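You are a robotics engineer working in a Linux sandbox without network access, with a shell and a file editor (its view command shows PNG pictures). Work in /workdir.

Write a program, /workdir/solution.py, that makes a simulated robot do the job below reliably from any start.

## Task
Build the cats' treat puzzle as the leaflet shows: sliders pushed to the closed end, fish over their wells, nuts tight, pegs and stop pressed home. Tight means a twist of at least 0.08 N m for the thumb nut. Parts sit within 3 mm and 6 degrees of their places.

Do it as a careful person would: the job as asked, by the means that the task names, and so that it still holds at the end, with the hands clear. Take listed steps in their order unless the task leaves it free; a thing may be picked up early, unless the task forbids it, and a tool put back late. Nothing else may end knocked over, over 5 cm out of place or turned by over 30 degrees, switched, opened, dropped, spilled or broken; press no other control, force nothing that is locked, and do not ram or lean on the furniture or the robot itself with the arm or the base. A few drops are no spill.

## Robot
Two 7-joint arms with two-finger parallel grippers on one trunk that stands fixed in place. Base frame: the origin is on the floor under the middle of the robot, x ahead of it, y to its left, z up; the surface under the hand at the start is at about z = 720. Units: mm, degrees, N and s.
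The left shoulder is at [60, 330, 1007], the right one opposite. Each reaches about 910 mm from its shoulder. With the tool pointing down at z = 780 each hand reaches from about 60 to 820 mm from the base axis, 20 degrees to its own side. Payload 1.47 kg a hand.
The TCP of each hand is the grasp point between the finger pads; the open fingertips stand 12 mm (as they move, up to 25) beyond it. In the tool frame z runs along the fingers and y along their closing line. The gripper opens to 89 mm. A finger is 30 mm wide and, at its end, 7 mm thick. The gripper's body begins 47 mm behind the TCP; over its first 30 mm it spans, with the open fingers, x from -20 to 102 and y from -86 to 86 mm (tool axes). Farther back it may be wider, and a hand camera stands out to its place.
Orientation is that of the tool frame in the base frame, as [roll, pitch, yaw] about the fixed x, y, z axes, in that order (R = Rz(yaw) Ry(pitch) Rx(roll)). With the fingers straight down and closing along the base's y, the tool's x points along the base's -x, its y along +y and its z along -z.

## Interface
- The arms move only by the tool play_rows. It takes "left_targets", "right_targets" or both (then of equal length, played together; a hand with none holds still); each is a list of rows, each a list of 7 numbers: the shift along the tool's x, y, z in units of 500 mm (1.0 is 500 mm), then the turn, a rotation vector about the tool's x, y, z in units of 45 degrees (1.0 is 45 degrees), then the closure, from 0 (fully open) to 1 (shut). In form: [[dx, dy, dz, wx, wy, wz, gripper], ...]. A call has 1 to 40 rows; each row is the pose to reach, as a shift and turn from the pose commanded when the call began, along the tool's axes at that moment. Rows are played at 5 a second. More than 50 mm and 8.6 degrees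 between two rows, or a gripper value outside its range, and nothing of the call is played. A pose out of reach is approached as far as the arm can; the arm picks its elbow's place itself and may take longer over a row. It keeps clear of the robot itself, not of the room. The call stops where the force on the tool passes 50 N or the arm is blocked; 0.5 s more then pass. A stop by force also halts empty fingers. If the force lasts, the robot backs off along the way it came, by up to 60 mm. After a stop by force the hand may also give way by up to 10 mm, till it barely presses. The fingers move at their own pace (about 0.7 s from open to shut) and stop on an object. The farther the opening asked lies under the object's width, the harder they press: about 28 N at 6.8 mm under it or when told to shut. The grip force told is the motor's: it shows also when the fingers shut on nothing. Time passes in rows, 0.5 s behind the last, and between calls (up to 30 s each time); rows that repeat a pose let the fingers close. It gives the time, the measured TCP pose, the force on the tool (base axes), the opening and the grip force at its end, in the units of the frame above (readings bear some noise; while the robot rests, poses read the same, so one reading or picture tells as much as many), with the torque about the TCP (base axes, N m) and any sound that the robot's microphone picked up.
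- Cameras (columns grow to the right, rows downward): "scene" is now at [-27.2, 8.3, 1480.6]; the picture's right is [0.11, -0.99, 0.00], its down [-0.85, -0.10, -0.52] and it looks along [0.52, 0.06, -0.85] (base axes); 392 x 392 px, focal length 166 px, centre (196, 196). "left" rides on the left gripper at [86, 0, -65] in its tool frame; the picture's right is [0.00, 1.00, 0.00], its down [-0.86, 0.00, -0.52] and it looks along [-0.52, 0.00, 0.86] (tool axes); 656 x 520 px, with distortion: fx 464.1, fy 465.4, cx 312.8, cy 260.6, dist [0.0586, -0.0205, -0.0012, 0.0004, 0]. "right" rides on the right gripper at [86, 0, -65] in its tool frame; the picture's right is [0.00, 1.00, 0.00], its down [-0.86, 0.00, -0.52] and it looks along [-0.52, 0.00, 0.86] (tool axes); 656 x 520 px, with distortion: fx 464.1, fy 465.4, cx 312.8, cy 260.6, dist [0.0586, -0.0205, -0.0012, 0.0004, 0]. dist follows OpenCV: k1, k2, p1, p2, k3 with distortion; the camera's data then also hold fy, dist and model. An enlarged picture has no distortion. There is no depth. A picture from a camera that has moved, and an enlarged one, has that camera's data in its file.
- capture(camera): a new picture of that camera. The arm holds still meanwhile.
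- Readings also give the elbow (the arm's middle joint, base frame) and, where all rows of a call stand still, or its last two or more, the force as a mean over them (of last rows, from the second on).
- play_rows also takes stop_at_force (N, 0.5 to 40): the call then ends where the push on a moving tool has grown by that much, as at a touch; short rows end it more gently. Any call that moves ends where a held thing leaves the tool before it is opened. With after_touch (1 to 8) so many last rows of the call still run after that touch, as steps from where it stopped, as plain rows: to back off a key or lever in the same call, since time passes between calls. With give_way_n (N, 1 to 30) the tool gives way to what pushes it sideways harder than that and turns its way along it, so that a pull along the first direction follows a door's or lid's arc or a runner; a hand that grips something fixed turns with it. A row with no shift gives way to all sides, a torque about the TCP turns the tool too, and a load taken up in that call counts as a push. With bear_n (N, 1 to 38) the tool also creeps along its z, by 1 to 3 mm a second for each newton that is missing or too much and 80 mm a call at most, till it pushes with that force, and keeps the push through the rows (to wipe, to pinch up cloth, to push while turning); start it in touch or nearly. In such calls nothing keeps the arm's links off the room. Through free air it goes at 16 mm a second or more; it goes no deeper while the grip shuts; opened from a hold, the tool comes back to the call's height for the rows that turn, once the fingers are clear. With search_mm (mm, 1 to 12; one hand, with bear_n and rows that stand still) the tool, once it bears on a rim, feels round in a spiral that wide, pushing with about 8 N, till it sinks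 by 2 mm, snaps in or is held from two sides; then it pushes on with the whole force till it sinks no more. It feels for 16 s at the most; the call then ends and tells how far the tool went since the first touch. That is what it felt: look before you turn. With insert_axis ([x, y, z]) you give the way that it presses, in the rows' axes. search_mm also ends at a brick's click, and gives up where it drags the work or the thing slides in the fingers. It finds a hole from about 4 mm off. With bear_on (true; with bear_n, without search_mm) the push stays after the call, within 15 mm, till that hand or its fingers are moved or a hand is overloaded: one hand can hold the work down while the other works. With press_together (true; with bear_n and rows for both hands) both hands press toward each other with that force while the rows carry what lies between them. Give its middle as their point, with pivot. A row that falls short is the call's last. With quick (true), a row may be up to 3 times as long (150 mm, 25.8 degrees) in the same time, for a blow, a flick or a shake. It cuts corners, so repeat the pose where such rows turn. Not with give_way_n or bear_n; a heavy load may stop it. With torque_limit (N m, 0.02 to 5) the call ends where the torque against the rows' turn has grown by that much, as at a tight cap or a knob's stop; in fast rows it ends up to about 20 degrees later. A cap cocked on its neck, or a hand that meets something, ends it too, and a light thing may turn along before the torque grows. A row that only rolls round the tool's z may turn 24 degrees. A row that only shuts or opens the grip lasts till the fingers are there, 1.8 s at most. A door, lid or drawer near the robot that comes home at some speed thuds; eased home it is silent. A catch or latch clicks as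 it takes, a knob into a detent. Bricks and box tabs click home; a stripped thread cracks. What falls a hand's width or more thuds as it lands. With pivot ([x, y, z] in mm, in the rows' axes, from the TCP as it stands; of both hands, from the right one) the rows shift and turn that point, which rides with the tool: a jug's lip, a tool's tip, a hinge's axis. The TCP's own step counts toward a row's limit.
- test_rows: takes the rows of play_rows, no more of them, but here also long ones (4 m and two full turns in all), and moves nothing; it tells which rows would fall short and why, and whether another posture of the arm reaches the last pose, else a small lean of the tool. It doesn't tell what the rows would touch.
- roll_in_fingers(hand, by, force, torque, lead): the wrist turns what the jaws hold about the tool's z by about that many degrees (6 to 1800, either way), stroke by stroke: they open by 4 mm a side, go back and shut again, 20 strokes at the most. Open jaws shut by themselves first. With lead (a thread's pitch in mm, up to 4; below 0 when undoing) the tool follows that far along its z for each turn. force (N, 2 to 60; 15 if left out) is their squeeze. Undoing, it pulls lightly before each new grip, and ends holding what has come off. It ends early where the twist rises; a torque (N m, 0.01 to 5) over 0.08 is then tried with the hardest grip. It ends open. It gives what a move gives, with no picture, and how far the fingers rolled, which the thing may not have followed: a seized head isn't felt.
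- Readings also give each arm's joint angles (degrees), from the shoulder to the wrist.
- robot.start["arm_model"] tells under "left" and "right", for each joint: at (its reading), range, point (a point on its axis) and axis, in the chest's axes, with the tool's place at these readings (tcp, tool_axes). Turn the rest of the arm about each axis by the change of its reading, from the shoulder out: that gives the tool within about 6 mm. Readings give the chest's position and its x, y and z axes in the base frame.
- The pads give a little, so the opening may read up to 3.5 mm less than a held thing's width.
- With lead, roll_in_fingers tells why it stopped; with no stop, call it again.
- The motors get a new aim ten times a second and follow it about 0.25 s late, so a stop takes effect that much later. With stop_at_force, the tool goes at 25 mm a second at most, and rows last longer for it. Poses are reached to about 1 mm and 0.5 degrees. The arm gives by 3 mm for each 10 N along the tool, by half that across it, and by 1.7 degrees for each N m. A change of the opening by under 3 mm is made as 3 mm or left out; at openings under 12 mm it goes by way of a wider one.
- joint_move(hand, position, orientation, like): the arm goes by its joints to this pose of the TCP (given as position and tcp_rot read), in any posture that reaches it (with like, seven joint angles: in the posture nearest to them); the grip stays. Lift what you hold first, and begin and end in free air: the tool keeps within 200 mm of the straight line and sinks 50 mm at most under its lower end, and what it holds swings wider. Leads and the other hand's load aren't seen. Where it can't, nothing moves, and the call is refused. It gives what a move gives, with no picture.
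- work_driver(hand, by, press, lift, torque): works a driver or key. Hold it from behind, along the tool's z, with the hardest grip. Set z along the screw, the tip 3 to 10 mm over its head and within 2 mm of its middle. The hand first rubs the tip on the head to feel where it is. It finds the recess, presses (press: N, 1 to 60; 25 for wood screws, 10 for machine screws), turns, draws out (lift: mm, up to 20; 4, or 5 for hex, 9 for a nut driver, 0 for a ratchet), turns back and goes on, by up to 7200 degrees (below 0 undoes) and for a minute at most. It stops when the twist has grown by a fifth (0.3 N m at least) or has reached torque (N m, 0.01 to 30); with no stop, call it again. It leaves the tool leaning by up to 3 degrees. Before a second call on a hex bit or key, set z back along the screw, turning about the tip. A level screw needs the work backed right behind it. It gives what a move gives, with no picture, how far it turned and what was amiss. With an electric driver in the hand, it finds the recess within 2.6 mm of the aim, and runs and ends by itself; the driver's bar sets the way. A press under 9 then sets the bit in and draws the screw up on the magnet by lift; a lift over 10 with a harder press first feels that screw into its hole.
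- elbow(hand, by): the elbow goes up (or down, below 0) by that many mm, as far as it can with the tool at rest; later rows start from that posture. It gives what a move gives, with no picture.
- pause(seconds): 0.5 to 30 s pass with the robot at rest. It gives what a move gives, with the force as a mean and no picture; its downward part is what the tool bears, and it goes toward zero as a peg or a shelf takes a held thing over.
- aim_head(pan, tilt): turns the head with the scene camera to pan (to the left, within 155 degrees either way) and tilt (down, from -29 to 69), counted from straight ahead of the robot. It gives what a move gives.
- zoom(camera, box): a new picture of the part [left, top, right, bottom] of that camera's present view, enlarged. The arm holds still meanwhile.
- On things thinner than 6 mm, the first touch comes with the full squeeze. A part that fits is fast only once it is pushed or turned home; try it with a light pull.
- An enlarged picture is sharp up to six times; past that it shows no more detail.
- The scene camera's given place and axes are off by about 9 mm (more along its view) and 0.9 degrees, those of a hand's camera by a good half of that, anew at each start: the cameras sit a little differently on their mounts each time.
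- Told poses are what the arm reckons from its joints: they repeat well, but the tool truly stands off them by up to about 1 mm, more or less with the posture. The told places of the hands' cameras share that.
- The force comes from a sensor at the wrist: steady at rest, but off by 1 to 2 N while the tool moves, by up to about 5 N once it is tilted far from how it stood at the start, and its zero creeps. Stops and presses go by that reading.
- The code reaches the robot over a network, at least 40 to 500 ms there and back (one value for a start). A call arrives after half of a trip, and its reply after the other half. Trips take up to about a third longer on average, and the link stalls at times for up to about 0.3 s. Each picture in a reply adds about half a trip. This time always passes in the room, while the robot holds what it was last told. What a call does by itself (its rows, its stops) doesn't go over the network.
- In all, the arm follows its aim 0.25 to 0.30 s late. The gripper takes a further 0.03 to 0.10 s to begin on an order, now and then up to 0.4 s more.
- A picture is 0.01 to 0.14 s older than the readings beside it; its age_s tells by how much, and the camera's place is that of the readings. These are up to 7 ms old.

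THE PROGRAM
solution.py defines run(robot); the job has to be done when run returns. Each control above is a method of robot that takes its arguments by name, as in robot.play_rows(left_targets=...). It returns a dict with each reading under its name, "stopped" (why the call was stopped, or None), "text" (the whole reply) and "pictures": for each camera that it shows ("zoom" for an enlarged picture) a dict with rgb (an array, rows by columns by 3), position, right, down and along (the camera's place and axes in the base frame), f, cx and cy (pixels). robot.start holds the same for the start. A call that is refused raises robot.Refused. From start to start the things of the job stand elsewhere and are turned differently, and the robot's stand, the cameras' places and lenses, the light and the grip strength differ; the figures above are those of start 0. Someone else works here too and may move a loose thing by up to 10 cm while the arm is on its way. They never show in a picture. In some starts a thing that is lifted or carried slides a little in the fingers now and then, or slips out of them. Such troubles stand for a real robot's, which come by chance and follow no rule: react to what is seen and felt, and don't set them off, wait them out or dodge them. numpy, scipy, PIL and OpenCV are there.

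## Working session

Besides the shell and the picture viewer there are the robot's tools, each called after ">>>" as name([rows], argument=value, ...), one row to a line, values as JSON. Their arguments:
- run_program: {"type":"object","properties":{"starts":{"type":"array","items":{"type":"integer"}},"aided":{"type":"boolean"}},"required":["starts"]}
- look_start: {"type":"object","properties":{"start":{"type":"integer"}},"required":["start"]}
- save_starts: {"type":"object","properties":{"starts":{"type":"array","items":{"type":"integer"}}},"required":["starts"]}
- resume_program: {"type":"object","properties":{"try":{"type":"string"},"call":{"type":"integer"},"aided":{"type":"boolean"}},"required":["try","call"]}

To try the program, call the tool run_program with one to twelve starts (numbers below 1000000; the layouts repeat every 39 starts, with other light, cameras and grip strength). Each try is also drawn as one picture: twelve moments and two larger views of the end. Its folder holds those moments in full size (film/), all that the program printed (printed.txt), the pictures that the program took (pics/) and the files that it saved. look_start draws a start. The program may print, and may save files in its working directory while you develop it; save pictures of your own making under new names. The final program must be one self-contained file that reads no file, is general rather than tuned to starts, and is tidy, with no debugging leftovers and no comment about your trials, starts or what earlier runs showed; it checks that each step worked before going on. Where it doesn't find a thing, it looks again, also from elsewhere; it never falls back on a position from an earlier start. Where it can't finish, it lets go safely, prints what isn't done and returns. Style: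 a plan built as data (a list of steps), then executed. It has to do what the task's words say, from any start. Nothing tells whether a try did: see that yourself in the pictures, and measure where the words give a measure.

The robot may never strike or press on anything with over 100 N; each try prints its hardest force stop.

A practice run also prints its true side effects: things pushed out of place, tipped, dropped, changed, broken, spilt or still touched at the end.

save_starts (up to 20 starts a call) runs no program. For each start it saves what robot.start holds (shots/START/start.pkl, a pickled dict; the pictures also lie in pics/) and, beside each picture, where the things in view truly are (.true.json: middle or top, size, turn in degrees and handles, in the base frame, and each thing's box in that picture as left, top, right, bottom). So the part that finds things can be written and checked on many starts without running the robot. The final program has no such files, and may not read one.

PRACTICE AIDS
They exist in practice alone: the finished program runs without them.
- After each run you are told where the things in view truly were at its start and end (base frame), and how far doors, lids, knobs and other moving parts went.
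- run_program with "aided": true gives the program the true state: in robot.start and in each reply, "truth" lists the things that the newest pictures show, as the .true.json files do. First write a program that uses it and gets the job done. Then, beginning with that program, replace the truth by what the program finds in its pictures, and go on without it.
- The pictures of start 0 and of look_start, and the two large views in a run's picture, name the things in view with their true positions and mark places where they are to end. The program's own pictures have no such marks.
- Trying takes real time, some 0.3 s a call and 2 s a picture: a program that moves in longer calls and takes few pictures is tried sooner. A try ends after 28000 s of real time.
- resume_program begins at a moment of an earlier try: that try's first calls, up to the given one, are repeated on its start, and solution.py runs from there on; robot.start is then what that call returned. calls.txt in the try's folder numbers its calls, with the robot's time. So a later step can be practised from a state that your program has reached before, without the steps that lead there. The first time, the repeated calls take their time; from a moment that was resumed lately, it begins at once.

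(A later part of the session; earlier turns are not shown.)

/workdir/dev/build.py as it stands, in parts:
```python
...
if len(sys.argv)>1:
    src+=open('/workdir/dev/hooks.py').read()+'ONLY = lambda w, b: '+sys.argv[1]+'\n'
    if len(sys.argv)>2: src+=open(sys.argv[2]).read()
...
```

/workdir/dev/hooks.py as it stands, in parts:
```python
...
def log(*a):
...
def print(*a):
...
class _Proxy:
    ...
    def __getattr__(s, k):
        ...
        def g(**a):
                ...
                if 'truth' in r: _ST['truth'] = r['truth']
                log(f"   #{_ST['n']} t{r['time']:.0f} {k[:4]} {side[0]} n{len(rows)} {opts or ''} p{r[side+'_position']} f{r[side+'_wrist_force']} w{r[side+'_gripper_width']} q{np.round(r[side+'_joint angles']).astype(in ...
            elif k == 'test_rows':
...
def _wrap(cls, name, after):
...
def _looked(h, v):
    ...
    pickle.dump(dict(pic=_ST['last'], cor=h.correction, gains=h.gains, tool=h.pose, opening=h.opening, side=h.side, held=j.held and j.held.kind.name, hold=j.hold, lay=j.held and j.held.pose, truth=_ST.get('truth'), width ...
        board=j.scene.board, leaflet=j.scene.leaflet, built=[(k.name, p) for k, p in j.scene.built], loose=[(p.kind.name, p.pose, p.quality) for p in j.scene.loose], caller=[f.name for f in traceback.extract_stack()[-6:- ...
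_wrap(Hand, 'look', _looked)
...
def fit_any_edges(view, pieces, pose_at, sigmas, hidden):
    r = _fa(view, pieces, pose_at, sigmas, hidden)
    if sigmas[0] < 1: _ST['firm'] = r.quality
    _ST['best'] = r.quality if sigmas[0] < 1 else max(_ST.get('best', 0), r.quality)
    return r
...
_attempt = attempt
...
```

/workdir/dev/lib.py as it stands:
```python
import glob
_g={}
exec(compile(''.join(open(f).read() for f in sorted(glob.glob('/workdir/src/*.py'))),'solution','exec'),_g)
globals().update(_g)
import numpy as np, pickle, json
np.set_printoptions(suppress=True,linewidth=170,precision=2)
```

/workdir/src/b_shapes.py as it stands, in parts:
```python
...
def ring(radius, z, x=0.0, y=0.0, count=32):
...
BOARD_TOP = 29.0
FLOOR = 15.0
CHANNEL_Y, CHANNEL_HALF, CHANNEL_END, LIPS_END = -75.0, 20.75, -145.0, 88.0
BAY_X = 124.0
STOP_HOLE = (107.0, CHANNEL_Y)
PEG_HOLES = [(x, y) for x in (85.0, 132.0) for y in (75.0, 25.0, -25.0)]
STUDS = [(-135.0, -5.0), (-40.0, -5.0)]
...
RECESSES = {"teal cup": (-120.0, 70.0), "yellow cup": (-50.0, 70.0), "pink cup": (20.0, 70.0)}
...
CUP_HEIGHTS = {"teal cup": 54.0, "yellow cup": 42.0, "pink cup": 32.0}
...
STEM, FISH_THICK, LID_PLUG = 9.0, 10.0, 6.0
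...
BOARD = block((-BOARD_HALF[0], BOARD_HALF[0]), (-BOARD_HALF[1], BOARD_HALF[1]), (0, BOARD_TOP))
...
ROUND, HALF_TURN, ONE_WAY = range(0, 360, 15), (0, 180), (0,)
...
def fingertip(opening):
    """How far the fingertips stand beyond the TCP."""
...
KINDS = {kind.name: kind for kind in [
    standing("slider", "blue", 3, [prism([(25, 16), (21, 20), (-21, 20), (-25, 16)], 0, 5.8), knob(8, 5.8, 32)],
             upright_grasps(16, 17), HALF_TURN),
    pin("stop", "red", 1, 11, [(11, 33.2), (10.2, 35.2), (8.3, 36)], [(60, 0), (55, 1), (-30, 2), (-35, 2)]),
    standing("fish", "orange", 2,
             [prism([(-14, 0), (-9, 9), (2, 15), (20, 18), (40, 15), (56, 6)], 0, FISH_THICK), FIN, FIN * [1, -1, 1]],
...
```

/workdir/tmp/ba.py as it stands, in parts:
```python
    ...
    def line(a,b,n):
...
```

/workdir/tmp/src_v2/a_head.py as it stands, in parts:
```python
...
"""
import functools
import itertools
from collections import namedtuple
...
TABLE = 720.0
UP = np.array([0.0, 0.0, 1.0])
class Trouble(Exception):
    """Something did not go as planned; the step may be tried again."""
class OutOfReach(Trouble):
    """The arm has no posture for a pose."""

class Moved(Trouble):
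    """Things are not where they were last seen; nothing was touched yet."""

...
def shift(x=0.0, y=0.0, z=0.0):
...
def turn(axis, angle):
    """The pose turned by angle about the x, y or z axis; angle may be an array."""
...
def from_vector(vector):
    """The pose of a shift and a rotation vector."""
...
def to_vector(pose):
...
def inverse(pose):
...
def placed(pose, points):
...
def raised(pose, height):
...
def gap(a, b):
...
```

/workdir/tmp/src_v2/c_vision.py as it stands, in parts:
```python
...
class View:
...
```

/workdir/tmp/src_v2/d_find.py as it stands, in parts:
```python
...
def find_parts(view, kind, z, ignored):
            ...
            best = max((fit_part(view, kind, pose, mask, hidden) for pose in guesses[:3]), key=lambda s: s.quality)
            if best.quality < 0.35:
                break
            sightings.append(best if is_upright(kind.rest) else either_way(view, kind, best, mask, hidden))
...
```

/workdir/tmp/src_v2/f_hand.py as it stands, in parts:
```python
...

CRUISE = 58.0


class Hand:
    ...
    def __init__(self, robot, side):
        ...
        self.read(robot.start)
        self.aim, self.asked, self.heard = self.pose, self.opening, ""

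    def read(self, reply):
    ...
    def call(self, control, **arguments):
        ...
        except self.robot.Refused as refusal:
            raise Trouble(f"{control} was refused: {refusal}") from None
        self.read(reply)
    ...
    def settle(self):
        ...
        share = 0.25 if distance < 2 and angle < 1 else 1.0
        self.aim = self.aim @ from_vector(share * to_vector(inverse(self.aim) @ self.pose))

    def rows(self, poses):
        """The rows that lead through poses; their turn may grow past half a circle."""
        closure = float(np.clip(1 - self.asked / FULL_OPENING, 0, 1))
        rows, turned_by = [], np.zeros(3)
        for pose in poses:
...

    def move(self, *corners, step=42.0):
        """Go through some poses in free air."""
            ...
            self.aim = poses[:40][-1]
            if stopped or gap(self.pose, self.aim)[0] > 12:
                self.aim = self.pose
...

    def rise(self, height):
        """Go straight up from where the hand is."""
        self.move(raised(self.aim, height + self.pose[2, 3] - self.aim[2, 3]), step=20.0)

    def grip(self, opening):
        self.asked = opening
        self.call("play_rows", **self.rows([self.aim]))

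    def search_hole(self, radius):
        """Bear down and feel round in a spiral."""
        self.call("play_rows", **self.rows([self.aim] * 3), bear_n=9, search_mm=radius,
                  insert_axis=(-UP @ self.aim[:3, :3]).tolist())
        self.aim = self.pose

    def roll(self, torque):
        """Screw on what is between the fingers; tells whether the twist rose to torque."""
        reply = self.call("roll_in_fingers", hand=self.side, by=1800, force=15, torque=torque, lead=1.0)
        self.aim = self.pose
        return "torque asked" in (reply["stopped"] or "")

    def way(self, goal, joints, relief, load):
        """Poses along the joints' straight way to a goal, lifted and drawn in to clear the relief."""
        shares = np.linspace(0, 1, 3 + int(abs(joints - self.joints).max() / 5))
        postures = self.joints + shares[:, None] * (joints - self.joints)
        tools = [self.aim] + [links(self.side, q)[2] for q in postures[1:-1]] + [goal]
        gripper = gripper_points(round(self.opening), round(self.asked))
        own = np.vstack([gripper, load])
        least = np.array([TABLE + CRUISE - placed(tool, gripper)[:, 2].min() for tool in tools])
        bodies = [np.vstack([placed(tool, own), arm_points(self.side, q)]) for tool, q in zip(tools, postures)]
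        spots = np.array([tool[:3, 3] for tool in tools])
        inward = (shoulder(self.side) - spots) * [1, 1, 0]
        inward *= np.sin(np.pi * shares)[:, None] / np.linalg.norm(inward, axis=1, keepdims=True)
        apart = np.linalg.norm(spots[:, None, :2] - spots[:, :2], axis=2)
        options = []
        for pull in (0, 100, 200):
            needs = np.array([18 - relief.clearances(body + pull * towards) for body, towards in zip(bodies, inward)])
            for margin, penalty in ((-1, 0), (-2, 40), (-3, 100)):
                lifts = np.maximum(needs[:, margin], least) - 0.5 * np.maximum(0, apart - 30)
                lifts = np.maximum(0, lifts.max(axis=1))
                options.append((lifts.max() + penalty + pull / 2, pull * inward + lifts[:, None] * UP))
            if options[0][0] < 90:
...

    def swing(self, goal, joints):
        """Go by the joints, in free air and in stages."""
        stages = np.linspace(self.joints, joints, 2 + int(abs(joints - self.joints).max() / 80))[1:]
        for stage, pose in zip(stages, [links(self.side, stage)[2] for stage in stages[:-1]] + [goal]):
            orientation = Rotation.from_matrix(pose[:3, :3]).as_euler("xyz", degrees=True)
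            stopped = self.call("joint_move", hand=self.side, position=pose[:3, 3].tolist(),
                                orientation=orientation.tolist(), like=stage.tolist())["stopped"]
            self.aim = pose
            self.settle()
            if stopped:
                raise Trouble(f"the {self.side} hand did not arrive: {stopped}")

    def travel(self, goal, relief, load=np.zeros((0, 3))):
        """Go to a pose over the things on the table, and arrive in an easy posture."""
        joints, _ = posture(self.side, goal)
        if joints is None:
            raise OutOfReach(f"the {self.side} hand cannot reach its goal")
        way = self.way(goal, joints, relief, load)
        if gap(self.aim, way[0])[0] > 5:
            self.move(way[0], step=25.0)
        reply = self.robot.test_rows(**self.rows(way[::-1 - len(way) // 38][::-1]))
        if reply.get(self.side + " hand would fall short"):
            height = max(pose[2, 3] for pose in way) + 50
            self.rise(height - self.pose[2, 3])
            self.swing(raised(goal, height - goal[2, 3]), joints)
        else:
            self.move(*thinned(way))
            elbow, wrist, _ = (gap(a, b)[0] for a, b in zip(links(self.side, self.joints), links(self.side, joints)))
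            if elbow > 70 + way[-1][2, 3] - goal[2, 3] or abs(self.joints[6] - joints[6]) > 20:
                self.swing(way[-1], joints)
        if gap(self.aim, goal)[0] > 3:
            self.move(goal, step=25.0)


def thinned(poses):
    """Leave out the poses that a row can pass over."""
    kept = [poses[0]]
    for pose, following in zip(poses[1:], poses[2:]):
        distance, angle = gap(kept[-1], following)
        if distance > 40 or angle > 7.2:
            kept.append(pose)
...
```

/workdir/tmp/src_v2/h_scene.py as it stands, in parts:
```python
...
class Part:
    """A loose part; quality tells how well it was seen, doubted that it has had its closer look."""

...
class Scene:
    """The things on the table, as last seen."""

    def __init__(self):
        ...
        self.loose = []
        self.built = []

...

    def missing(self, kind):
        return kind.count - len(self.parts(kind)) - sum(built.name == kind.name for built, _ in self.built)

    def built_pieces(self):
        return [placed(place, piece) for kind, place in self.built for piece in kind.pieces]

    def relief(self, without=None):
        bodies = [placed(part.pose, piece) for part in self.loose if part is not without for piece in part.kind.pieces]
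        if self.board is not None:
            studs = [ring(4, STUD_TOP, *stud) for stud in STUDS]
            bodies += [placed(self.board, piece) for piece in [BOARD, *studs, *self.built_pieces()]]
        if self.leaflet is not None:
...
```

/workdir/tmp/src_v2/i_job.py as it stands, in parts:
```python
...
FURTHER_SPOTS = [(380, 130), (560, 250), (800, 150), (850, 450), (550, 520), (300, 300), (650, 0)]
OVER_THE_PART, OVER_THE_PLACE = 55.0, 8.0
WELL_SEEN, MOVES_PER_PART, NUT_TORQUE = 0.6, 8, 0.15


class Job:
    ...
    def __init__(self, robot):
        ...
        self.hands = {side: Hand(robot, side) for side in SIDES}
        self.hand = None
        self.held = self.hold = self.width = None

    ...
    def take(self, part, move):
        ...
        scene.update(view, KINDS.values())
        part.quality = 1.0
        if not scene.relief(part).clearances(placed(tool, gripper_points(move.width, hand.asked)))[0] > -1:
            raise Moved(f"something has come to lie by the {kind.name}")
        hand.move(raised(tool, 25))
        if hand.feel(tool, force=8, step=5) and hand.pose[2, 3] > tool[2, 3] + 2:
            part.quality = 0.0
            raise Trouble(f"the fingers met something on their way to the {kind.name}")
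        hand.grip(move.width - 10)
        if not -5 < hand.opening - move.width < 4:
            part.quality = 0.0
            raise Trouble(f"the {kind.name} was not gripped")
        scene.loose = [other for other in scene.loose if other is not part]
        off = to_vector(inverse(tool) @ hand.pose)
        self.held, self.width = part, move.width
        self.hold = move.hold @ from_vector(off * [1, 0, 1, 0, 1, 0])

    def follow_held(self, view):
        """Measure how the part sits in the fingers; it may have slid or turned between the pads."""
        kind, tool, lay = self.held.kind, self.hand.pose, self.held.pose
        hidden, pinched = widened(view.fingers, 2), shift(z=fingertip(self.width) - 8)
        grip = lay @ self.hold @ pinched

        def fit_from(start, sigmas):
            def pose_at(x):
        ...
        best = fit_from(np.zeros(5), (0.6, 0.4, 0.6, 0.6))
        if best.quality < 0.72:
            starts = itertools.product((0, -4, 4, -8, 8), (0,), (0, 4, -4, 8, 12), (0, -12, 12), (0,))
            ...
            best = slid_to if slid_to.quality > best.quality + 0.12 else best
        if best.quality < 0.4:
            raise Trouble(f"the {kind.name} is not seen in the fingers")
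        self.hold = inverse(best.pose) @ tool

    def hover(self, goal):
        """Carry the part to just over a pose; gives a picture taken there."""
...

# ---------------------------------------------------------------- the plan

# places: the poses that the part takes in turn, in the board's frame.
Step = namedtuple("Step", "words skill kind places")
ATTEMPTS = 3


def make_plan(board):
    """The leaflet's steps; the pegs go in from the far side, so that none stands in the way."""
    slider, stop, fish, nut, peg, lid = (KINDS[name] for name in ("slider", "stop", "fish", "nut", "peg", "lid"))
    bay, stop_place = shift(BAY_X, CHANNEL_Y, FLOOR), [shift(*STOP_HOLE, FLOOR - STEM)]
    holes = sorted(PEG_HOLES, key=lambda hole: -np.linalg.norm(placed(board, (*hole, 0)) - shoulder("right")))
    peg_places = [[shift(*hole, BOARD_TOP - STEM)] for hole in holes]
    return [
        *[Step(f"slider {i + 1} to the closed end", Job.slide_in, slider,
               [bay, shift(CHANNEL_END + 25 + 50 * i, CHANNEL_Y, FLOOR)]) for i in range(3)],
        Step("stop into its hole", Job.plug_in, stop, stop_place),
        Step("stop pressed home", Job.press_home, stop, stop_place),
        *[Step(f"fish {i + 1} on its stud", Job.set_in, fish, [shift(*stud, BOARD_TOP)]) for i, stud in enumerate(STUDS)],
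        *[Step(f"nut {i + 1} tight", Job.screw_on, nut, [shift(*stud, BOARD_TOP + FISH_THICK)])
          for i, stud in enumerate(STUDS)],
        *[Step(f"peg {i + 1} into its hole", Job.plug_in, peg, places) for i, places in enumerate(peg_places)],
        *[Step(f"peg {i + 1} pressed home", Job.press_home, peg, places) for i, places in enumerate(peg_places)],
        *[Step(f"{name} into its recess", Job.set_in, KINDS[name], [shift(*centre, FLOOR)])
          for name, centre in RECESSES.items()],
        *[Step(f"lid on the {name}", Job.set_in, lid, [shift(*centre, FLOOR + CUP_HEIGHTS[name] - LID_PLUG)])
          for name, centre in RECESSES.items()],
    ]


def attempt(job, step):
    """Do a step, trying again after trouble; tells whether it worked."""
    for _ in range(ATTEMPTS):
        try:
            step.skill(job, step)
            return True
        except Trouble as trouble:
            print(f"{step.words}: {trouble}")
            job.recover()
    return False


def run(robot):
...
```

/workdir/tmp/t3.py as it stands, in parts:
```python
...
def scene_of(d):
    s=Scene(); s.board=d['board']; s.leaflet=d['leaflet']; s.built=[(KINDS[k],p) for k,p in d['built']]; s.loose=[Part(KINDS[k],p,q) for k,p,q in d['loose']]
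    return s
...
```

```bash
cd /workdir && cat > tmp/edit1.py <<'EOF'
def sub(path, old, new, count=1):
    s=open(path).read(); assert s.count(old)>=1,(path,old); open(path,'w').write(s.replace(old,new,count))
def between(path, a, b, new):
    s=open(path).read(); i=s.index(a); j=s.index(b,i) if b else len(s); open(path,'w').write(s[:i]+new+s[j:])
EOF
python - <<'EOF'
import sys; sys.path.insert(0,'/workdir/tmp')
from edit1 import *
p='src/f_hand.py'
sub(p,'CRUISE = 58.0\n','''# How high the gripper travels over the table, and how high the arm and its load over things.
CRUISE, HEADROOM, LOAD_HEADROOM = 58.0, 18.0, 30.0
# Per newton of downward push the arm gives this far upward and outward.
GIVE_UP, GIVE_OUT = 0.5, 0.15
''')
sub(p,'''        self.aim, self.asked, self.heard = self.pose, self.opening, ""
''','''        self.aim, self.asked, self.free_force, self.heard = self.pose, self.opening, self.force, ""
''')
sub(p,'''        self.aim = self.aim @ from_vector(share * to_vector(inverse(self.aim) @ self.pose))
''','''        self.aim = self.aim @ from_vector(share * to_vector(inverse(self.aim) @ self.pose))
        self.free_force = self.force

    def push(self):
        return self.force - self.free_force
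''')
sub(p,'''    def move(self, *corners, step=42.0):''','''    def move(self, *corners, step=42.0, slack=12.0):''')
sub(p,'''gap(self.pose, self.aim)[0] > 12:''','''gap(self.pose, self.aim)[0] > slack:''')
between(p,'    def rise(self','    def roll(','''    def rise(self, height):
        """Go straight up from where the hand is; if it stood under load, that takes a second go."""
        goal = raised(self.aim, height + self.pose[2, 3] - self.aim[2, 3])
        self.move(goal, step=20.0, slack=40.0)
        if goal[2, 3] - self.pose[2, 3] > 5:
            self.move(goal, step=20.0, slack=40.0)

    def grip(self, opening):
        self.asked = opening
        self.call("play_rows", **self.rows([self.aim]))

    def search_hole(self, radius):
        """Bear down and feel round in a spiral, then ease off."""
        self.call("play_rows", **self.rows([self.aim] * 3), bear_n=9, search_mm=radius,
                  insert_axis=(-UP @ self.aim[:3, :3]).tolist())
        self.aim = raised(self.pose, -GIVE_UP * max(0.0, self.push()[2]))
        self.ease_off(self.pose)

    def ease_off(self, pose):
        """Take the load off the hand, which stays at its height over a pose."""
        level = raised(pose, self.pose[2, 3] - pose[2, 3])
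        self.call("play_rows", **self.rows(self.divide([level], 6.0)))
        self.aim = level

    def press(self, force):
        """Push straight down till something snaps or the push is force; each step makes up for the arm's give."""
        start = self.aim
        outward = turn("z", heading(start[:3, 3] - shoulder(self.side)))[:2, 0]
        for _ in range(16):
            push = self.push()
            if push[2] > force or "snap" in self.heard:
                break
            gain = np.clip(force + 2 - push[2], 3, 6)
            sideways = 0.15 * push[:2] - (push[2] > 1.5) * GIVE_OUT * gain * outward
            upright = raised(start, self.pose[2, 3] - start[2, 3])
            aim = shift(*sideways, -GIVE_UP * gain) @ self.aim @ inverse(self.pose) @ upright
            stopped = self.call("play_rows", **self.rows([aim]))["stopped"]
            self.aim = self.pose if stopped else aim
            if stopped:
                break
        self.ease_off(start)

''')
sub(p,'''            needs = np.array([18 - relief.clearances''','''            needs = np.array([headroom - relief.clearances''')
sub(p,'''        own = np.vstack([gripper, load])
''','''        own = np.vstack([gripper, load])
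        headroom = LOAD_HEADROOM if len(load) else HEADROOM
''')
between(p,'    def swing(self','def thinned','''    def swing(self, goal, joints):
        """Go by the joints, in stages that keep the tool near the straight line."""
        count = 2 + int(abs(joints - self.joints).max() / 70)
        stages, spots = np.linspace(self.joints, joints, count), np.linspace(self.aim[:3, 3], goal[:3, 3], count)
        poses = [links(self.side, stage)[2] for stage in stages[:-1]] + [goal]
        for stage, spot, pose in list(zip(stages, spots, poses))[1:]:
            orientation = Rotation.from_matrix(pose[:3, :3]).as_euler("xyz", degrees=True)
            try:
                stopped = self.call("joint_move", hand=self.side, position=spot.tolist(),
                                    orientation=orientation.tolist(), like=stage.tolist())["stopped"]
            except Refused:
                continue
            self.aim = shift(*spot - pose[:3, 3]) @ pose
            self.settle()
            if stopped:
                raise Trouble(f"the {self.side} hand did not arrive: {stopped}")
        if gap(self.pose, goal)[0] > 12 or gap(self.pose, goal)[1] > 10:
            raise OutOfReach(f"the {self.side} hand found no way to its goal")

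    def travel(self, goal, relief, load=np.zeros((0, 3))):
        """Go to a pose over the things on the table, and arrive in an easy posture."""
        joints, _ = posture(self.side, goal)
        if joints is None:
            raise OutOfReach(f"the {self.side} hand cannot reach its goal")
        way = self.way(goal, joints, relief, load)
        if gap(self.aim, way[0])[0] > 5:
            self.move(way[0], step=25.0)
        reply = self.robot.test_rows(**self.rows(way[::-1 - len(way) // 38][::-1]))
        astray = reply.get(self.side + " hand would fall short")
        if not astray:
            self.move(*thinned(way))
            elbow = gap(links(self.side, self.joints)[0], links(self.side, joints)[0])[0]
            astray = elbow > 70 + way[-1][2, 3] - goal[2, 3] or abs(self.joints[6] - joints[6]) > 20
            way = way[-1:]
        if astray:
            height = max(pose[2, 3] for pose in way)
            if height < TABLE + 200:
                height += 30
            if height > self.pose[2, 3] + 5:
                self.rise(height - self.pose[2, 3])
            self.swing(raised(goal, height - goal[2, 3]), joints)
        if gap(self.aim, goal)[0] > 3:
            self.move(goal, step=25.0)


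''')
sub(p,'''            raise Trouble(f"{control} was refused: {refusal}") from None''','''            raise Refused(f"{control} was refused: {refusal}") from None''')
sub('src/a_head.py','''class Moved(Trouble):''','''class Refused(Trouble):
    """The robot did not take a call."""


class Moved(Trouble):''')

p='src/h_scene.py'
sub(p,'''    """A loose part; quality''','''    """A part; quality''')
sub(p,'''    """The things on the table, as last seen."""
''','''    """The things on the table, as last seen; built holds the parts in the board, in its frame, by step."""
''')
sub(p,"self.built = []","self.built = {}")
between(p,'    def missing(','    def relief(','''    def missing(self, kind):
        return kind.count - sum(part.kind.name == kind.name for part in [*self.loose, *self.built.values()])

    def built_pieces(self, without=None):
        return [placed(part.pose, piece) for part in self.built.values() if part is not without
                for piece in part.kind.pieces]

''')
sub(p,"[BOARD, *studs, *self.built_pieces()]","[BOARD, *studs, *self.built_pieces(without)]")

p='src/i_job.py'
sub(p,'''OVER_THE_PART, OVER_THE_PLACE = 55.0, 8.0
WELL_SEEN, MOVES_PER_PART, NUT_TORQUE = 0.6, 8, 0.15
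''','''OVER_THE_PART, OVER_THE_PLACE = 55.0, 22.0
WELL_SEEN, MOVES_PER_PART, NUT_TORQUE = 0.6, 8, 0.15
# A part is in once it stands less than slack above its place. Where it meets a rim, it is tried
# at each of the probes (shifts in its own frame); with none, it feels round in a spiral.
Fit = namedtuple("Fit", "slack force probes")
PIN_FIT = Fit(7.0, 7.0, ring(2.0, 0, count=6))
FITS = {"slider": Fit(3.0, 4.0, [(0, y, 0) for y in (0.8, -0.8, 1.6, -1.6)]), "stop": PIN_FIT, "peg": PIN_FIT,
        "fish": Fit(2.5, 4.0, ring(1.0, 0, count=6)), "nut": Fit(7.8, 4.0, ring(1.0, 0, count=6))}
ROUND_FIT = Fit(2.5, 5.0, [])
# How far a pin stands out of its hole before it is pressed, and how hard it is pressed.
PIN_PROUD, GRIPPED_PRESS, TOP_PRESS = 4.5, 30.0, 42.0
''')
between(p,'        hand.move(raised(tool, 25))\n        if hand.feel','    def follow_held','''        part.quality = 0.0
        self.close_on(kind, tool, move.width)
        scene.loose = [other for other in scene.loose if other is not part]
        off = to_vector(inverse(tool) @ hand.pose)
        self.held, self.hold = part, move.hold @ from_vector(off * [1, 0, 1, 0, 1, 0])

    def close_on(self, kind, tool, width):
        """Go down around a part by feel and grip it."""
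        hand, self.width = self.hand, width
        if hand.pose[2, 3] > tool[2, 3] + 28:
            hand.move(raised(tool, 25))
        if hand.feel(tool, force=8, step=5) and hand.pose[2, 3] > tool[2, 3] + 2:
            raise Trouble(f"the fingers met something on their way to the {kind.name}")
        hand.grip(width - 10)
        if not -5 < hand.opening - width < 4:
            raise Trouble(f"the {kind.name} was not gripped")

''')
sub(p,"        part.quality = 1.0\n        if not scene.relief(part)","        part.quality = 1.0\n        if not scene.relief(part)")
sub(p,"if best.quality < 0.72:","if best.quality < 0.5:")
sub(p,"if best.quality < 0.4:\n            raise Trouble(f\"the {kind.name} is not seen","if best.quality < 0.35:\n            raise Trouble(f\"the {kind.name} is not seen")
between(p,'    def hover(self','# ---------------------------------------------------------------- the plan','''    def rim_height(self, goal):
        """How far over a pose the held part is clear of everything."""
        underside = np.vstack([piece * [share, share, 1] for piece in self.held.kind.pieces for share in (0, 0.5, 1)])
        return -self.scene.relief().clearances(placed(goal, underside))[1]

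    def hover(self, goal):
        """Carry the part to over a pose; gives a picture taken there."""
        tool = raised(goal @ self.hold, self.rim_height(goal) + OVER_THE_PLACE)
        self.hand.travel(tool, self.scene.relief(), self.load())
        if self.hand.opening < self.width - 6:
            raise Trouble(f"the {self.held.kind.name} was dropped")
        view = self.hand.look()
        self.follow_held(view)
        return view

    def above(self, goal):
        """How far the held part is above a pose."""
        return self.held_pose()[2, 3] - goal[2, 3]

    def lower(self, goal, force):
        """Lower the part by feel toward a pose."""
        hand, tool = self.hand, goal @ self.hold
        hand.move(raised(tool, self.rim_height(goal) + 5))
        hand.feel(raised(tool, -6), force)

    def insert(self, goal):
        """Lower the part into its place, feeling for the hole on a rim; tells whether it went in."""
        hand, fit = self.hand, FITS.get(self.held.kind.name, ROUND_FIT)
        self.lower(goal, fit.force)
        for probe in fit.probes:
            if self.above(goal) > fit.slack:
                tool, height = goal @ shift(*probe) @ self.hold, self.above(goal) + 4
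                hand.move(raised(hand.aim, 4), raised(tool, height))
                hand.feel(raised(tool, -6), fit.force)
        if self.above(goal) > fit.slack and not len(fit.probes):
            hand.search_hole(4)
            hand.feel(raised(hand.aim, -6 - max(0, self.above(goal))), fit.force)
        return self.above(goal) <= fit.slack

    def let_go(self, height=OVER_THE_PART):
        self.hand.grip(self.width + ROOM_TO_LEAVE)
        self.held = None
        self.hand.settle()
        self.hand.rise(height)

    def set_aside(self, goal):
        """Put the part on the table or into the rack, to take it anew."""
        kind, rack = self.held.kind, self.scene.rack()
        view = self.hover(goal)
        if is_upright(goal) and not is_upright(kind.rest):
            hidden = widened(view.fingers | view.silhouette(kind.pieces, self.held_pose()), 6)
            found = fit_edges(view, RACK_EDGES, rack.pose, hidden, goal[:3, 3], (4, 4, 1.5), (20, 10, 5, 3, 2))
            if found.quality < 0.35:
                rack.quality = 0.0
                raise Trouble("the rack is not where it was")
            goal, rack.pose = found.pose @ inverse(rack.pose) @ goal, found.pose
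            if not self.insert(goal):
                raise Trouble(f"the {kind.name} does not go into the rack")
        else:
            self.lower(goal, 3)
        self.scene.loose.append(Part(kind, goal))
        self.let_go()

    def fetch(self, step):
        """Take a part with a grasp that suits its place; gives its turn about the place's axis."""
        for _ in range(MOVES_PER_PART):
            part, move = self.choose(step.kind, step.places)
            spin = inverse(self.scene.board @ step.places[0]) @ move.goal
            try:
                self.take(part, move)
            except Moved:
                continue
            if move.target == "board":
                return spin
            self.set_aside(move.goal)
        raise Trouble(f"no grasp of the {step.kind.name} suits its place")

    # ------------------------------------------------------------ working in the board

    def bring(self, step):
        """Fetch a part and set it into the board; the fingers stay on it."""
        scene, place = self.scene, step.places[0] @ self.fetch(step)
        for _ in range(3):
            if not self.follow_board(self.hover(scene.board @ place), placed(scene.board, place[:3, 3])):
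                self.find_board_again()
                continue
            self.hand.heard = ""
            if self.insert(scene.board @ place):
                self.held, scene.built[step.words] = None, Part(step.kind, place)
                return
        raise Trouble(f"the {step.kind.name} does not go in")

    def reach_over(self, step, proud=0.0, then=()):
        """Bring open fingers straight over the step's part, fit to go on to further places; gives their pose on it."""
        scene, part = self.scene, self.scene.built[step.words]
        pose = raised(scene.board @ part.pose, proud)
        kind = part.kind._replace(grasps=part.kind.grasps[:1], symmetry=ONE_WAY)
        planner = Planner(kind, scene.relief(part), [], [], self.hand.side)
        move = planner.move(pose, [pose] + [raised(scene.board @ place, proud) for place in then], "board")
        if not move.side:
            raise OutOfReach(f"the {kind.name} cannot be reached from above")
        hand, self.hold, self.width = self.use(move.side), move.hold, move.width
        hand.asked = move.width + ROOM_TO_TAKE + 4
        hand.travel(raised(pose @ move.hold, 45), scene.relief())
        self.inspect(step)
        return raised(scene.board @ part.pose, proud) @ move.hold

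    def seat(self, step):
        """Have the step's part in the board and the fingers on it, be it for the first time or again."""
        if step.words in self.scene.built:
            self.close_on(step.kind, self.reach_over(step, then=step.places[1:]), self.width)
        else:
            self.bring(step)

    def sighting(self, part, view):
        """Where a picture shows a part of the board, from where it should be; None if it is not there."""
        scene, hidden = self.scene, widened(view.fingers, 2)
        self.follow_board(view, placed(scene.board, part.pose[:3, 3]))
        goal, sunk = scene.board @ part.pose, BOARD_TOP - part.pose[2, 3]
        pieces = [np.maximum(piece, (-np.inf, -np.inf, sunk)) for piece in part.kind.pieces
                  if piece[:, 2].max() > sunk + 1]
        seen = fit_any_edges(view, pieces, lambda x: goal @ shift(*x[:3]) @ turn("z", x[3]),
                             (1, 1, 2, 8 if part.kind.symmetry is ONE_WAY else 0.01), hidden)
        shown, coloured = overlap(view, pieces, seen.pose, view.mask(part.kind.colour), hidden)
        return inverse(goal) @ seen.pose if shown > 0.2 and coloured > 0.3 else None

    def inspect(self, step):
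        """How far the step's part shows to be off its place; if it is gone, it is looked for."""
        scene, part = self.scene, self.scene.built[step.words]
        offset = self.sighting(part, self.hand.look())
        if offset is None:
            back = self.hand.aim, self.hand.asked
            self.find_board_again()
            offset = self.sighting(part, self.look_at(placed(scene.board, part.pose[:3, 3]), *CLOSER_LOOKS[0]))
            if offset is None:
                del scene.built[step.words]
                self.find_anew(Part(part.kind, scene.board @ part.pose))
                raise Trouble(f"the {part.kind.name} is not in its place")
            self.hand.asked = back[1]
            self.hand.travel(back[0], scene.relief())
        return offset

    # ------------------------------------------------------------ the skills

    def set_in(self, step):
        """A fish on its stud, a cup in its recess or a lid on its cup."""
        if step.words not in self.scene.built:
            self.bring(step)
            self.let_go()
        self.inspect(step)

    def slide_in(self, step):
        """A slider into the bay, and along the channel till it meets the end or the slider before it."""
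        self.seat(step)
        hand, scene, part = self.hand, self.scene, self.scene.built[step.words]
        end = scene.board @ shift(*step.places[-1][:3, 3] - part.pose[:3, 3]) @ part.pose
        tool, along = raised(end @ self.hold, self.above(end) + 0.5), -scene.board[:3, 0]
        hand.feel(shift(*-8 * along) @ tool, force=8, step=5)
        hand.feel(shift(*5 * along) @ tool, force=4, step=1.5)
        short = (end[:3, 3] - self.held_pose()[:3, 3]) @ along
        part.pose = shift(short) @ inverse(scene.board) @ end
        self.let_go()
        self.inspect(step)
        if abs(short) > 2.5:
            raise Trouble(f"the slider stopped {short:.0f} mm short of its place")

    def screw_on(self, step):
        """A nut onto its stud, rolled on till the twist rises."""
        self.seat(step)
        tight = any(self.hand.roll(NUT_TORQUE) for _ in range(3))
        self.let_go()
        height = self.inspect(step)[2, 3]
        if not tight or height > 2.5:
            raise Trouble("the nut is not tight")

    def plug_in(self, step):
        """A pin into its hole, and pressed home from above till it snaps."""
        if step.words not in self.scene.built:
            self.bring(step)
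            if self.hand.pose[2, 2] < -0.98:
                self.hand.press(GRIPPED_PRESS)
            self.let_go()
        if "snap" not in self.hand.heard:
            self.press_home(step)
        self.inspect(step)

    def press_home(self, step):
        """Two grips across each other set the loose pin upright; it is pressed in the grip, then on its top."""
        kind, part = step.kind, self.scene.built[step.words]
        tool = self.reach_over(step, PIN_PROUD, [part.pose @ turn("z", 90.0)])
        hand, wide = self.hand, self.hand.asked
        hand.heard = ""
        self.close_on(kind, tool, self.width)
        hand.grip(wide)
        hand.move(turn_about(tool, 90.0))
        hand.grip(self.width - 10)
        hand.press(GRIPPED_PRESS)
        if "snap" not in hand.heard:
            top = (self.scene.board @ part.pose)[2, 3] + np.vstack(kind.pieces)[:, 2].max() + fingertip(0)
            self.let_go(top + PIN_PROUD + 5 - hand.pose[2, 3])
            hand.grip(0.0)
            hand.feel(raised(hand.aim, top - 6 - hand.aim[2, 3]), force=3)
            hand.press(TOP_PRESS)
            proud = hand.pose[2, 3] - top
            hand.rise(10)
            if "snap" not in hand.heard and proud > 1.5:
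                raise Trouble(f"the {kind.name} does not go home")
        self.let_go()

    def recover(self):
        """Free the hand after trouble; a part in it goes back where it came from."""
        hand, part = self.hand, self.held
        if part and hand.opening > self.width - 6:
            try:
                hand.rise(15)
                return self.set_aside(part.pose)
            except Trouble:
                hand.feel(raised(hand.aim, -150), force=3, step=5)
        if part:
            part.pose, self.held = self.held_pose(), None
        hand.grip(min(FULL_OPENING, hand.opening + ROOM_TO_LEAVE))
        hand.settle()
        hand.rise(40)
        if part:
            self.find_anew(part)


''')
sub(p,"hand.move(turn_about(tool, 90.0))",'hand.move(tool @ turn("z", -90.0))')
between(p,'# places: the poses that the part takes',None,'''# places: the poses that the part takes in turn, in the board's frame.
Step = namedtuple("Step", "words skill kind places")
ATTEMPTS = 5


def make_plan(board):
    """The leaflet's steps; the pegs go in from the far side, so that none stands in the way."""
    slider, stop, fish, nut, peg, lid = (KINDS[name] for name in ("slider", "stop", "fish", "nut", "peg", "lid"))
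    holes = sorted(PEG_HOLES, key=lambda hole: -np.linalg.norm(placed(board, (*hole, 0)) - shoulder("right")))
    return [
        *[Step(f"slider {i + 1} at the closed end", Job.slide_in, slider,
               [shift(BAY_X, CHANNEL_Y, FLOOR), shift(CHANNEL_END + 25 + 50 * i, CHANNEL_Y, FLOOR)]) for i in range(3)],
        Step("stop pressed home", Job.plug_in, stop, [shift(*STOP_HOLE, FLOOR - STEM)]),
        *[Step(f"fish {i + 1} over its well", Job.set_in, fish, [shift(*stud, BOARD_TOP)])
          for i, stud in enumerate(STUDS)],
        *[Step(f"nut {i + 1} tight", Job.screw_on, nut, [shift(*stud, BOARD_TOP + FISH_THICK + 1)])
          for i, stud in enumerate(STUDS)],
        *[Step(f"peg {i + 1} pressed home", Job.plug_in, peg, [shift(*hole, BOARD_TOP - STEM)])
          for i, hole in enumerate(holes)],
        *[Step(f"{name} in its recess", Job.set_in, KINDS[name], [shift(*centre, FLOOR)])
          for name, centre in RECESSES.items()],
        *[Step(f"lid on the {name}", Job.set_in, lid, [shift(*centre, FLOOR + CUP_HEIGHTS[name] - LID_PLUG)])
          for name, centre in RECESSES.items()],
    ]


def attempt(job, words, action):
    """Do something, trying again after trouble; tells whether it worked."""
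    for _ in range(ATTEMPTS):
        try:
            action()
            return True
        except Trouble as trouble:
            print(f"{words}: {trouble}")
            with contextlib.suppress(Trouble):
                job.recover()
    return False


def run(robot):
    job = Job(robot)
    surveyed = attempt(job, "survey", job.survey)
    plan = make_plan(job.scene.board if surveyed else np.eye(4))
    while surveyed and plan and attempt(job, plan[0].words, functools.partial(plan[0].skill, job, plan[0])):
        plan.pop(0)
    attempt(job, "hands clear", functools.partial(job.park, job.hand))
    print("Not done: " + "; ".join(step.words for step in plan) if plan else "The puzzle is built.")


''')
sub('src/a_head.py','import functools\n','import contextlib\nimport functools\n')
sub(p,'''        self.hand = None
''','''        self.hand = self.hands["right"]
''')
EOF
python dev/build.py && python dev/undef.py; grep -n "def use" -A8 src/i_job.py
```

```text
1783 lines
undefined {}
unused ['_', 'run', '__init__']
35:    def use(self, side):
36-        """Work with this hand; the other one waits at its side."""
37-        if self.hand is not self.hands[side]:
38-            self.park(next(hand for hand in self.hands.values() if hand.side != side))
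39-            self.hand = self.hands[side]
40-        return self.hand
41-
42-    def park(self, hand):
43-        sign = SIDES[hand.side]
```

```bash
cd /workdir && python - <<'EOF'
import sys; sys.path.insert(0,'/workdir/tmp')
from edit1 import *
p='src/i_job.py'
sub(p,"self.reach_over(step, then=step.places[1:])","self.reach_over(step)")
sub(p,'''            self.hand = self.hands[side]
        return''','''            self.hand = self.hands[side]
            self.hand.heard = ""
        return''')
p='dev/hooks.py'
sub(p,"built=[(k.name, p) for k, p in j.scene.built]","built=[(p.kind.name, p.pose) for p in j.scene.built.values()]")
sub(p,'''def attempt(job, step):
    log(f"== {step.words} t={_ST['t']:.0f} real={time.time()-_T0:.0f}")
    return _attempt(job, step)''','''def attempt(job, words, action):
    log(f"== {words} t={_ST['t']:.0f} real={time.time()-_T0:.0f}"); _ST['words'] = words
    return _attempt(job, words, action)
_wrap(Job, 'insert', lambda j, r, goal: log('  inserted', r, 'above %.1f' % j.above(goal), 'off', (j.held_pose() - goal)[:2, 3]))
_wrap(Job, 'sighting', lambda j, r, *a: log('  sighting', None if r is None else to_vector(r), 'q%.2f' % _ST['any'], 'shown %.2f col %.2f' % _ST['ov']))
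_wrap(Hand, 'press', lambda h, r, f: log('  pressed', f, h.heard))
_wrap(Hand, 'travel', lambda h, r, *a: None)
_ov = overlap
def overlap(*a):
    _ST['ov'] = r = _ov(*a); return r
_feel = Hand.feel
def _feel2(h, goal, *a, **k):
    before = (h.pose - h.aim)[:3, 3]; r = _feel(h, goal, *a, **k)
    log('  feel servo', before, '->', (h.pose - h.aim)[:3, 3]); return r
Hand.feel = _feel2
def _pin(p):
    j = _ST['job']
    if 'pressed' not in _ST.get('words', ''): return ''
    near = [t for t in _ST.get('truth') or [] if ('peg' in t['name'] or 'stop' in t['name']) and np.hypot(*(np.array(t['centre']) - p)[:2]) < 32 and t['centre'][2] > 738]
    return ' '.join(f"T{t['centre']}/{t.get('tilt')}" for t in near)''')
sub(p,"{r['stopped'] or ''} {extra or ''}\")","{_pin(np.array(r[side+'_position']))} {r['stopped'] or ''} {extra or ''}\")")
sub(p,"    if sigmas[0] < 1: _ST['firm'] = r.quality\n","    _ST['any'] = r.quality\n    if sigmas[0] < 1: _ST['firm'] = r.quality\n")
sub(p,"_wrap(Hand, 'travel', lambda h, r, *a: None)\n","")
sub('tmp/t3.py',"s.built=[(KINDS[k],p) for k,p in d['built']]","s.built={i:Part(KINDS[k],p) for i,(k,p) in enumerate(d['built'])}")
EOF
cat > tmp/plan2.py <<'EOF'
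"offline: plan for the stop (and others) from saved true layouts"
import sys,time,glob; sys.path.insert(0,'dev')
from lib import *
NAME={'blue slider':'slider','cup lid':'lid','orange fish':'fish','green peg':'peg','red stop':'stop','thumb nut':'nut'}
def layout(s):
    T={}
    for f in glob.glob(f'/workdir/shots/{s}/pics/*.true.json'):
        for t in json.load(open(f))['things']: T[(t['name'],tuple(t['centre']))]=t
    return list(T.values())
if __name__=='__main__':
    import collections
    c=collections.Counter(t['name'] for s in range(39) for t in layout(s)); print(c)
EOF
python tmp/plan2.py; ls runs/007*/ runs/008_start1 | head -60
```

```text
Counter({'green peg': 157, 'blue slider': 117, 'cup lid': 117, 'orange fish': 78, 'puzzle board': 39, 'teal cup': 39, 'pink cup': 39, 'yellow cup': 38})
runs/007_start1/:
calls.txt
film
film.png
log.pkl
pics
printed.txt
solution.py

runs/007_start10/:
calls.txt
film
film.png
log.pkl
pics
printed.txt
solution.py

runs/007_start17/:
calls.txt
film
film.png
log.pkl
pics
printed.txt
solution.py

runs/007_start2/:
calls.txt
film
film.png
log.pkl
pics
printed.txt
solution.py

runs/007_start28/:
calls.txt
film
film.png
log.pkl
pics
printed.txt
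solution.py

runs/007_start8/:
calls.txt
film
film.png
log.pkl
pics
printed.txt
solution.py

runs/008_start1:
calls.txt
film
film.png
log.txt
pics
```

```bash
cd /workdir && cat > tmp/t7.py <<'EOF'
import sys,time; sys.path.insert(0,'dev'); sys.path.insert(0,'tmp')
from show import *
from t3 import scene_of
import glob
class H: side='right'
for run in ['012_start1','012_start8','012_start10']:
    for f in sorted(glob.glob(f'runs/{run}/v*.pkl')):
        d=pickle.load(open(f,'rb'))
        if len(d['built'])==3: break
    s=scene_of(d); kind=KINDS['stop']; part=s.parts(kind)[0]
    goal=s.board@shift(*STOP_HOLE,FLOOR-STEM); print(run,part.centre(),'rack',s.rack().pose[:3,3],heading(s.rack().pose[:,0]))
    for yaw in range(0,360,45):
        pose=slid(part.pose,(0,0,yaw),part.centre()); t0=time.time()
        pl=Planner(kind,s.relief(part),[goal],s.rack_places(),'right'); m=pl.without_table(pose); o=f'{m.side} {m.target} {m.cost:.1f}'
        if m.cost>15:
            sp=[np.array([x,y,720.]) for x in range(350,700,70) for y in range(-450,451,70)]
            sp=[a for a in sp if pl.relief.clearances(ring(45,1)+a)[-1]>0 and pl.relief.clearances(np.array([a])+UP)[-1]>0]
            sp.sort(key=lambda a:np.hypot(a[0]-480,a[1]-part.pose[1,3]*.5)); m=pl.by_table(pose,sp[:8],m.cost); o+=f' -> {m.side} {m.target} {m.cost:.1f}'
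        print('  ',yaw,round(heading(pose[:3,2])),o,m.side and round(angle_between(m.hold[:3,2],-UP)),f'{time.time()-t0:.1f}s')
EOF
OPENBLAS_NUM_THREADS=1 python tmp/t7.py
```

```text
012_start1 [ 870.41 -149.66  731.  ] rack [ 628.96 -253.92  720.  ] 89.93926185728292
   0 122 None None inf -> None None inf None 9.5s
   45 167 None None inf -> None None inf None 1.0s
   90 -148 None None inf -> None None inf None 10.2s
   135 -103 None None inf -> None None inf None 0.7s
   180 -58 None None inf -> None None inf None 9.8s
   225 -13 None None inf -> None None inf None 0.7s
   270 32 None None inf -> None None inf None 9.5s
   315 77 None None inf -> None None inf None 0.7s
012_start8 [ 788.09 -255.1   731.  ] rack [ 680.19 -303.82  720.  ] 90.03897339950439
   0 84 None None inf -> right table 16.4 115 15.2s
   45 129 right rack 8.7 55 0.5s
   90 174 right rack 8.5 60 0.4s
   135 -141 right rack 6.5 60 0.4s
   180 -96 right rack 9.1 60 0.4s
   225 -51 None None inf -> right table 14.1 115 6.4s
   270 -6 None None inf -> right table 14.9 115 6.1s
   315 39 None None inf -> right table 15.0 115 6.8s
012_start10 [ 731.3  -226.16  731.  ] rack [ 629.28 -253.7   720.  ] 89.48715456482473
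   0 -84 right rack 6.3 60 0.6s
   45 -39 None None inf -> right table 13.5 90 2.7s
   90 6 None None inf -> right table 13.4 90 2.9s
   135 51 None None inf -> right table 13.2 90 2.7s
   180 96 right rack 6.7 60 0.5s
   225 141 right rack 6.8 60 0.6s
   270 -174 right rack 7.7 60 0.6s
   315 -129 right rack 6.9 60 0.5s
```

```bash
cd /workdir && cat > tmp/t8.py <<'EOF'
import sys,time; sys.path.insert(0,'dev'); sys.path.insert(0,'tmp')
from show import *
from t3 import scene_of
import glob
run='012_start1'
for f in sorted(glob.glob(f'runs/{run}/v*.pkl')):
    d=pickle.load(open(f,'rb'))
    if len(d['built'])==3: break
s=scene_of(d); kind=KINDS['stop']; part=s.parts(kind)[0]; rel=s.relief(part)
print(s.leaflet[:3,3],heading(s.leaflet[:,0]),[(p.kind.name,p.centre().round()) for p in s.loose if np.linalg.norm(p.centre()-part.centre())<150])
for g in kind.grasps:
    for spin in g.spins:
        t=part.pose@turn('z',spin)@g.pose
        if t[2,2]>-.3: continue
        j,c=posture('right',t)
        print(round(heading(t[:3,0])),round(angle_between(t[:3,2],-UP)),g.width,rel.clearances(placed(t,gripper_points(g.width,g.width+14))).round(),round(c,1),None if j is None else rel.clearances(arm_points('right',j)).round())
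EOF
OPENBLAS_NUM_THREADS=1 python tmp/t8.py; python dev/show.py tmp/a.png 2 1 012_start1:$(ls runs/012_start1/v00* | sed -n '9p;11p' | sed 's/.*v0*\([0-9]*\).pkl/\1/' | paste -sd' ')
```

```text
[798. 116. 720.] 6.000000000000001 [('peg', array([ 727., -108.,  728.])), ('stop', array([ 870., -150.,  731.]))]
122 30 22 [-139. -143. -156. -169. -192.] inf None
122 35 22 [-141. -146. -153. -171. -188.] inf None
-58 60 22 [-146. -155. -163. -173. -199.] inf None
-58 55 22 [-142. -152. -159. -169. -195.] inf None
122 0 22 [ -62.  -62.  -80. -108. -190.] inf None
122 25 22 [  2.   2.   2.   0. -31.] inf None
122 45 22 [   2.    2.    2.    2. -100.] inf None
-148 0 36 [ -28.  -38.  -46.  -62. -135.] inf None
-148 25 36 [-168. -168. -178. -198. -198.] inf None
-148 45 36 [-222. -222. -230. -230. -230.] inf None
-58 0 22 [ -62.  -62.  -80. -108. -190.] inf None
-58 25 22 [-141. -159. -159. -177. -194.] inf None
-58 45 22 [-152. -152. -170. -187. -205.] inf None
32 0 36 [-186. -186. -186. -186. -186.] inf None
32 25 36 [   2.    2.    2. -106. -124.] inf None
32 45 36 [   2.    2.    2.    2. -117.] 0.2 [84. 84. 84. 84. 84.]
```

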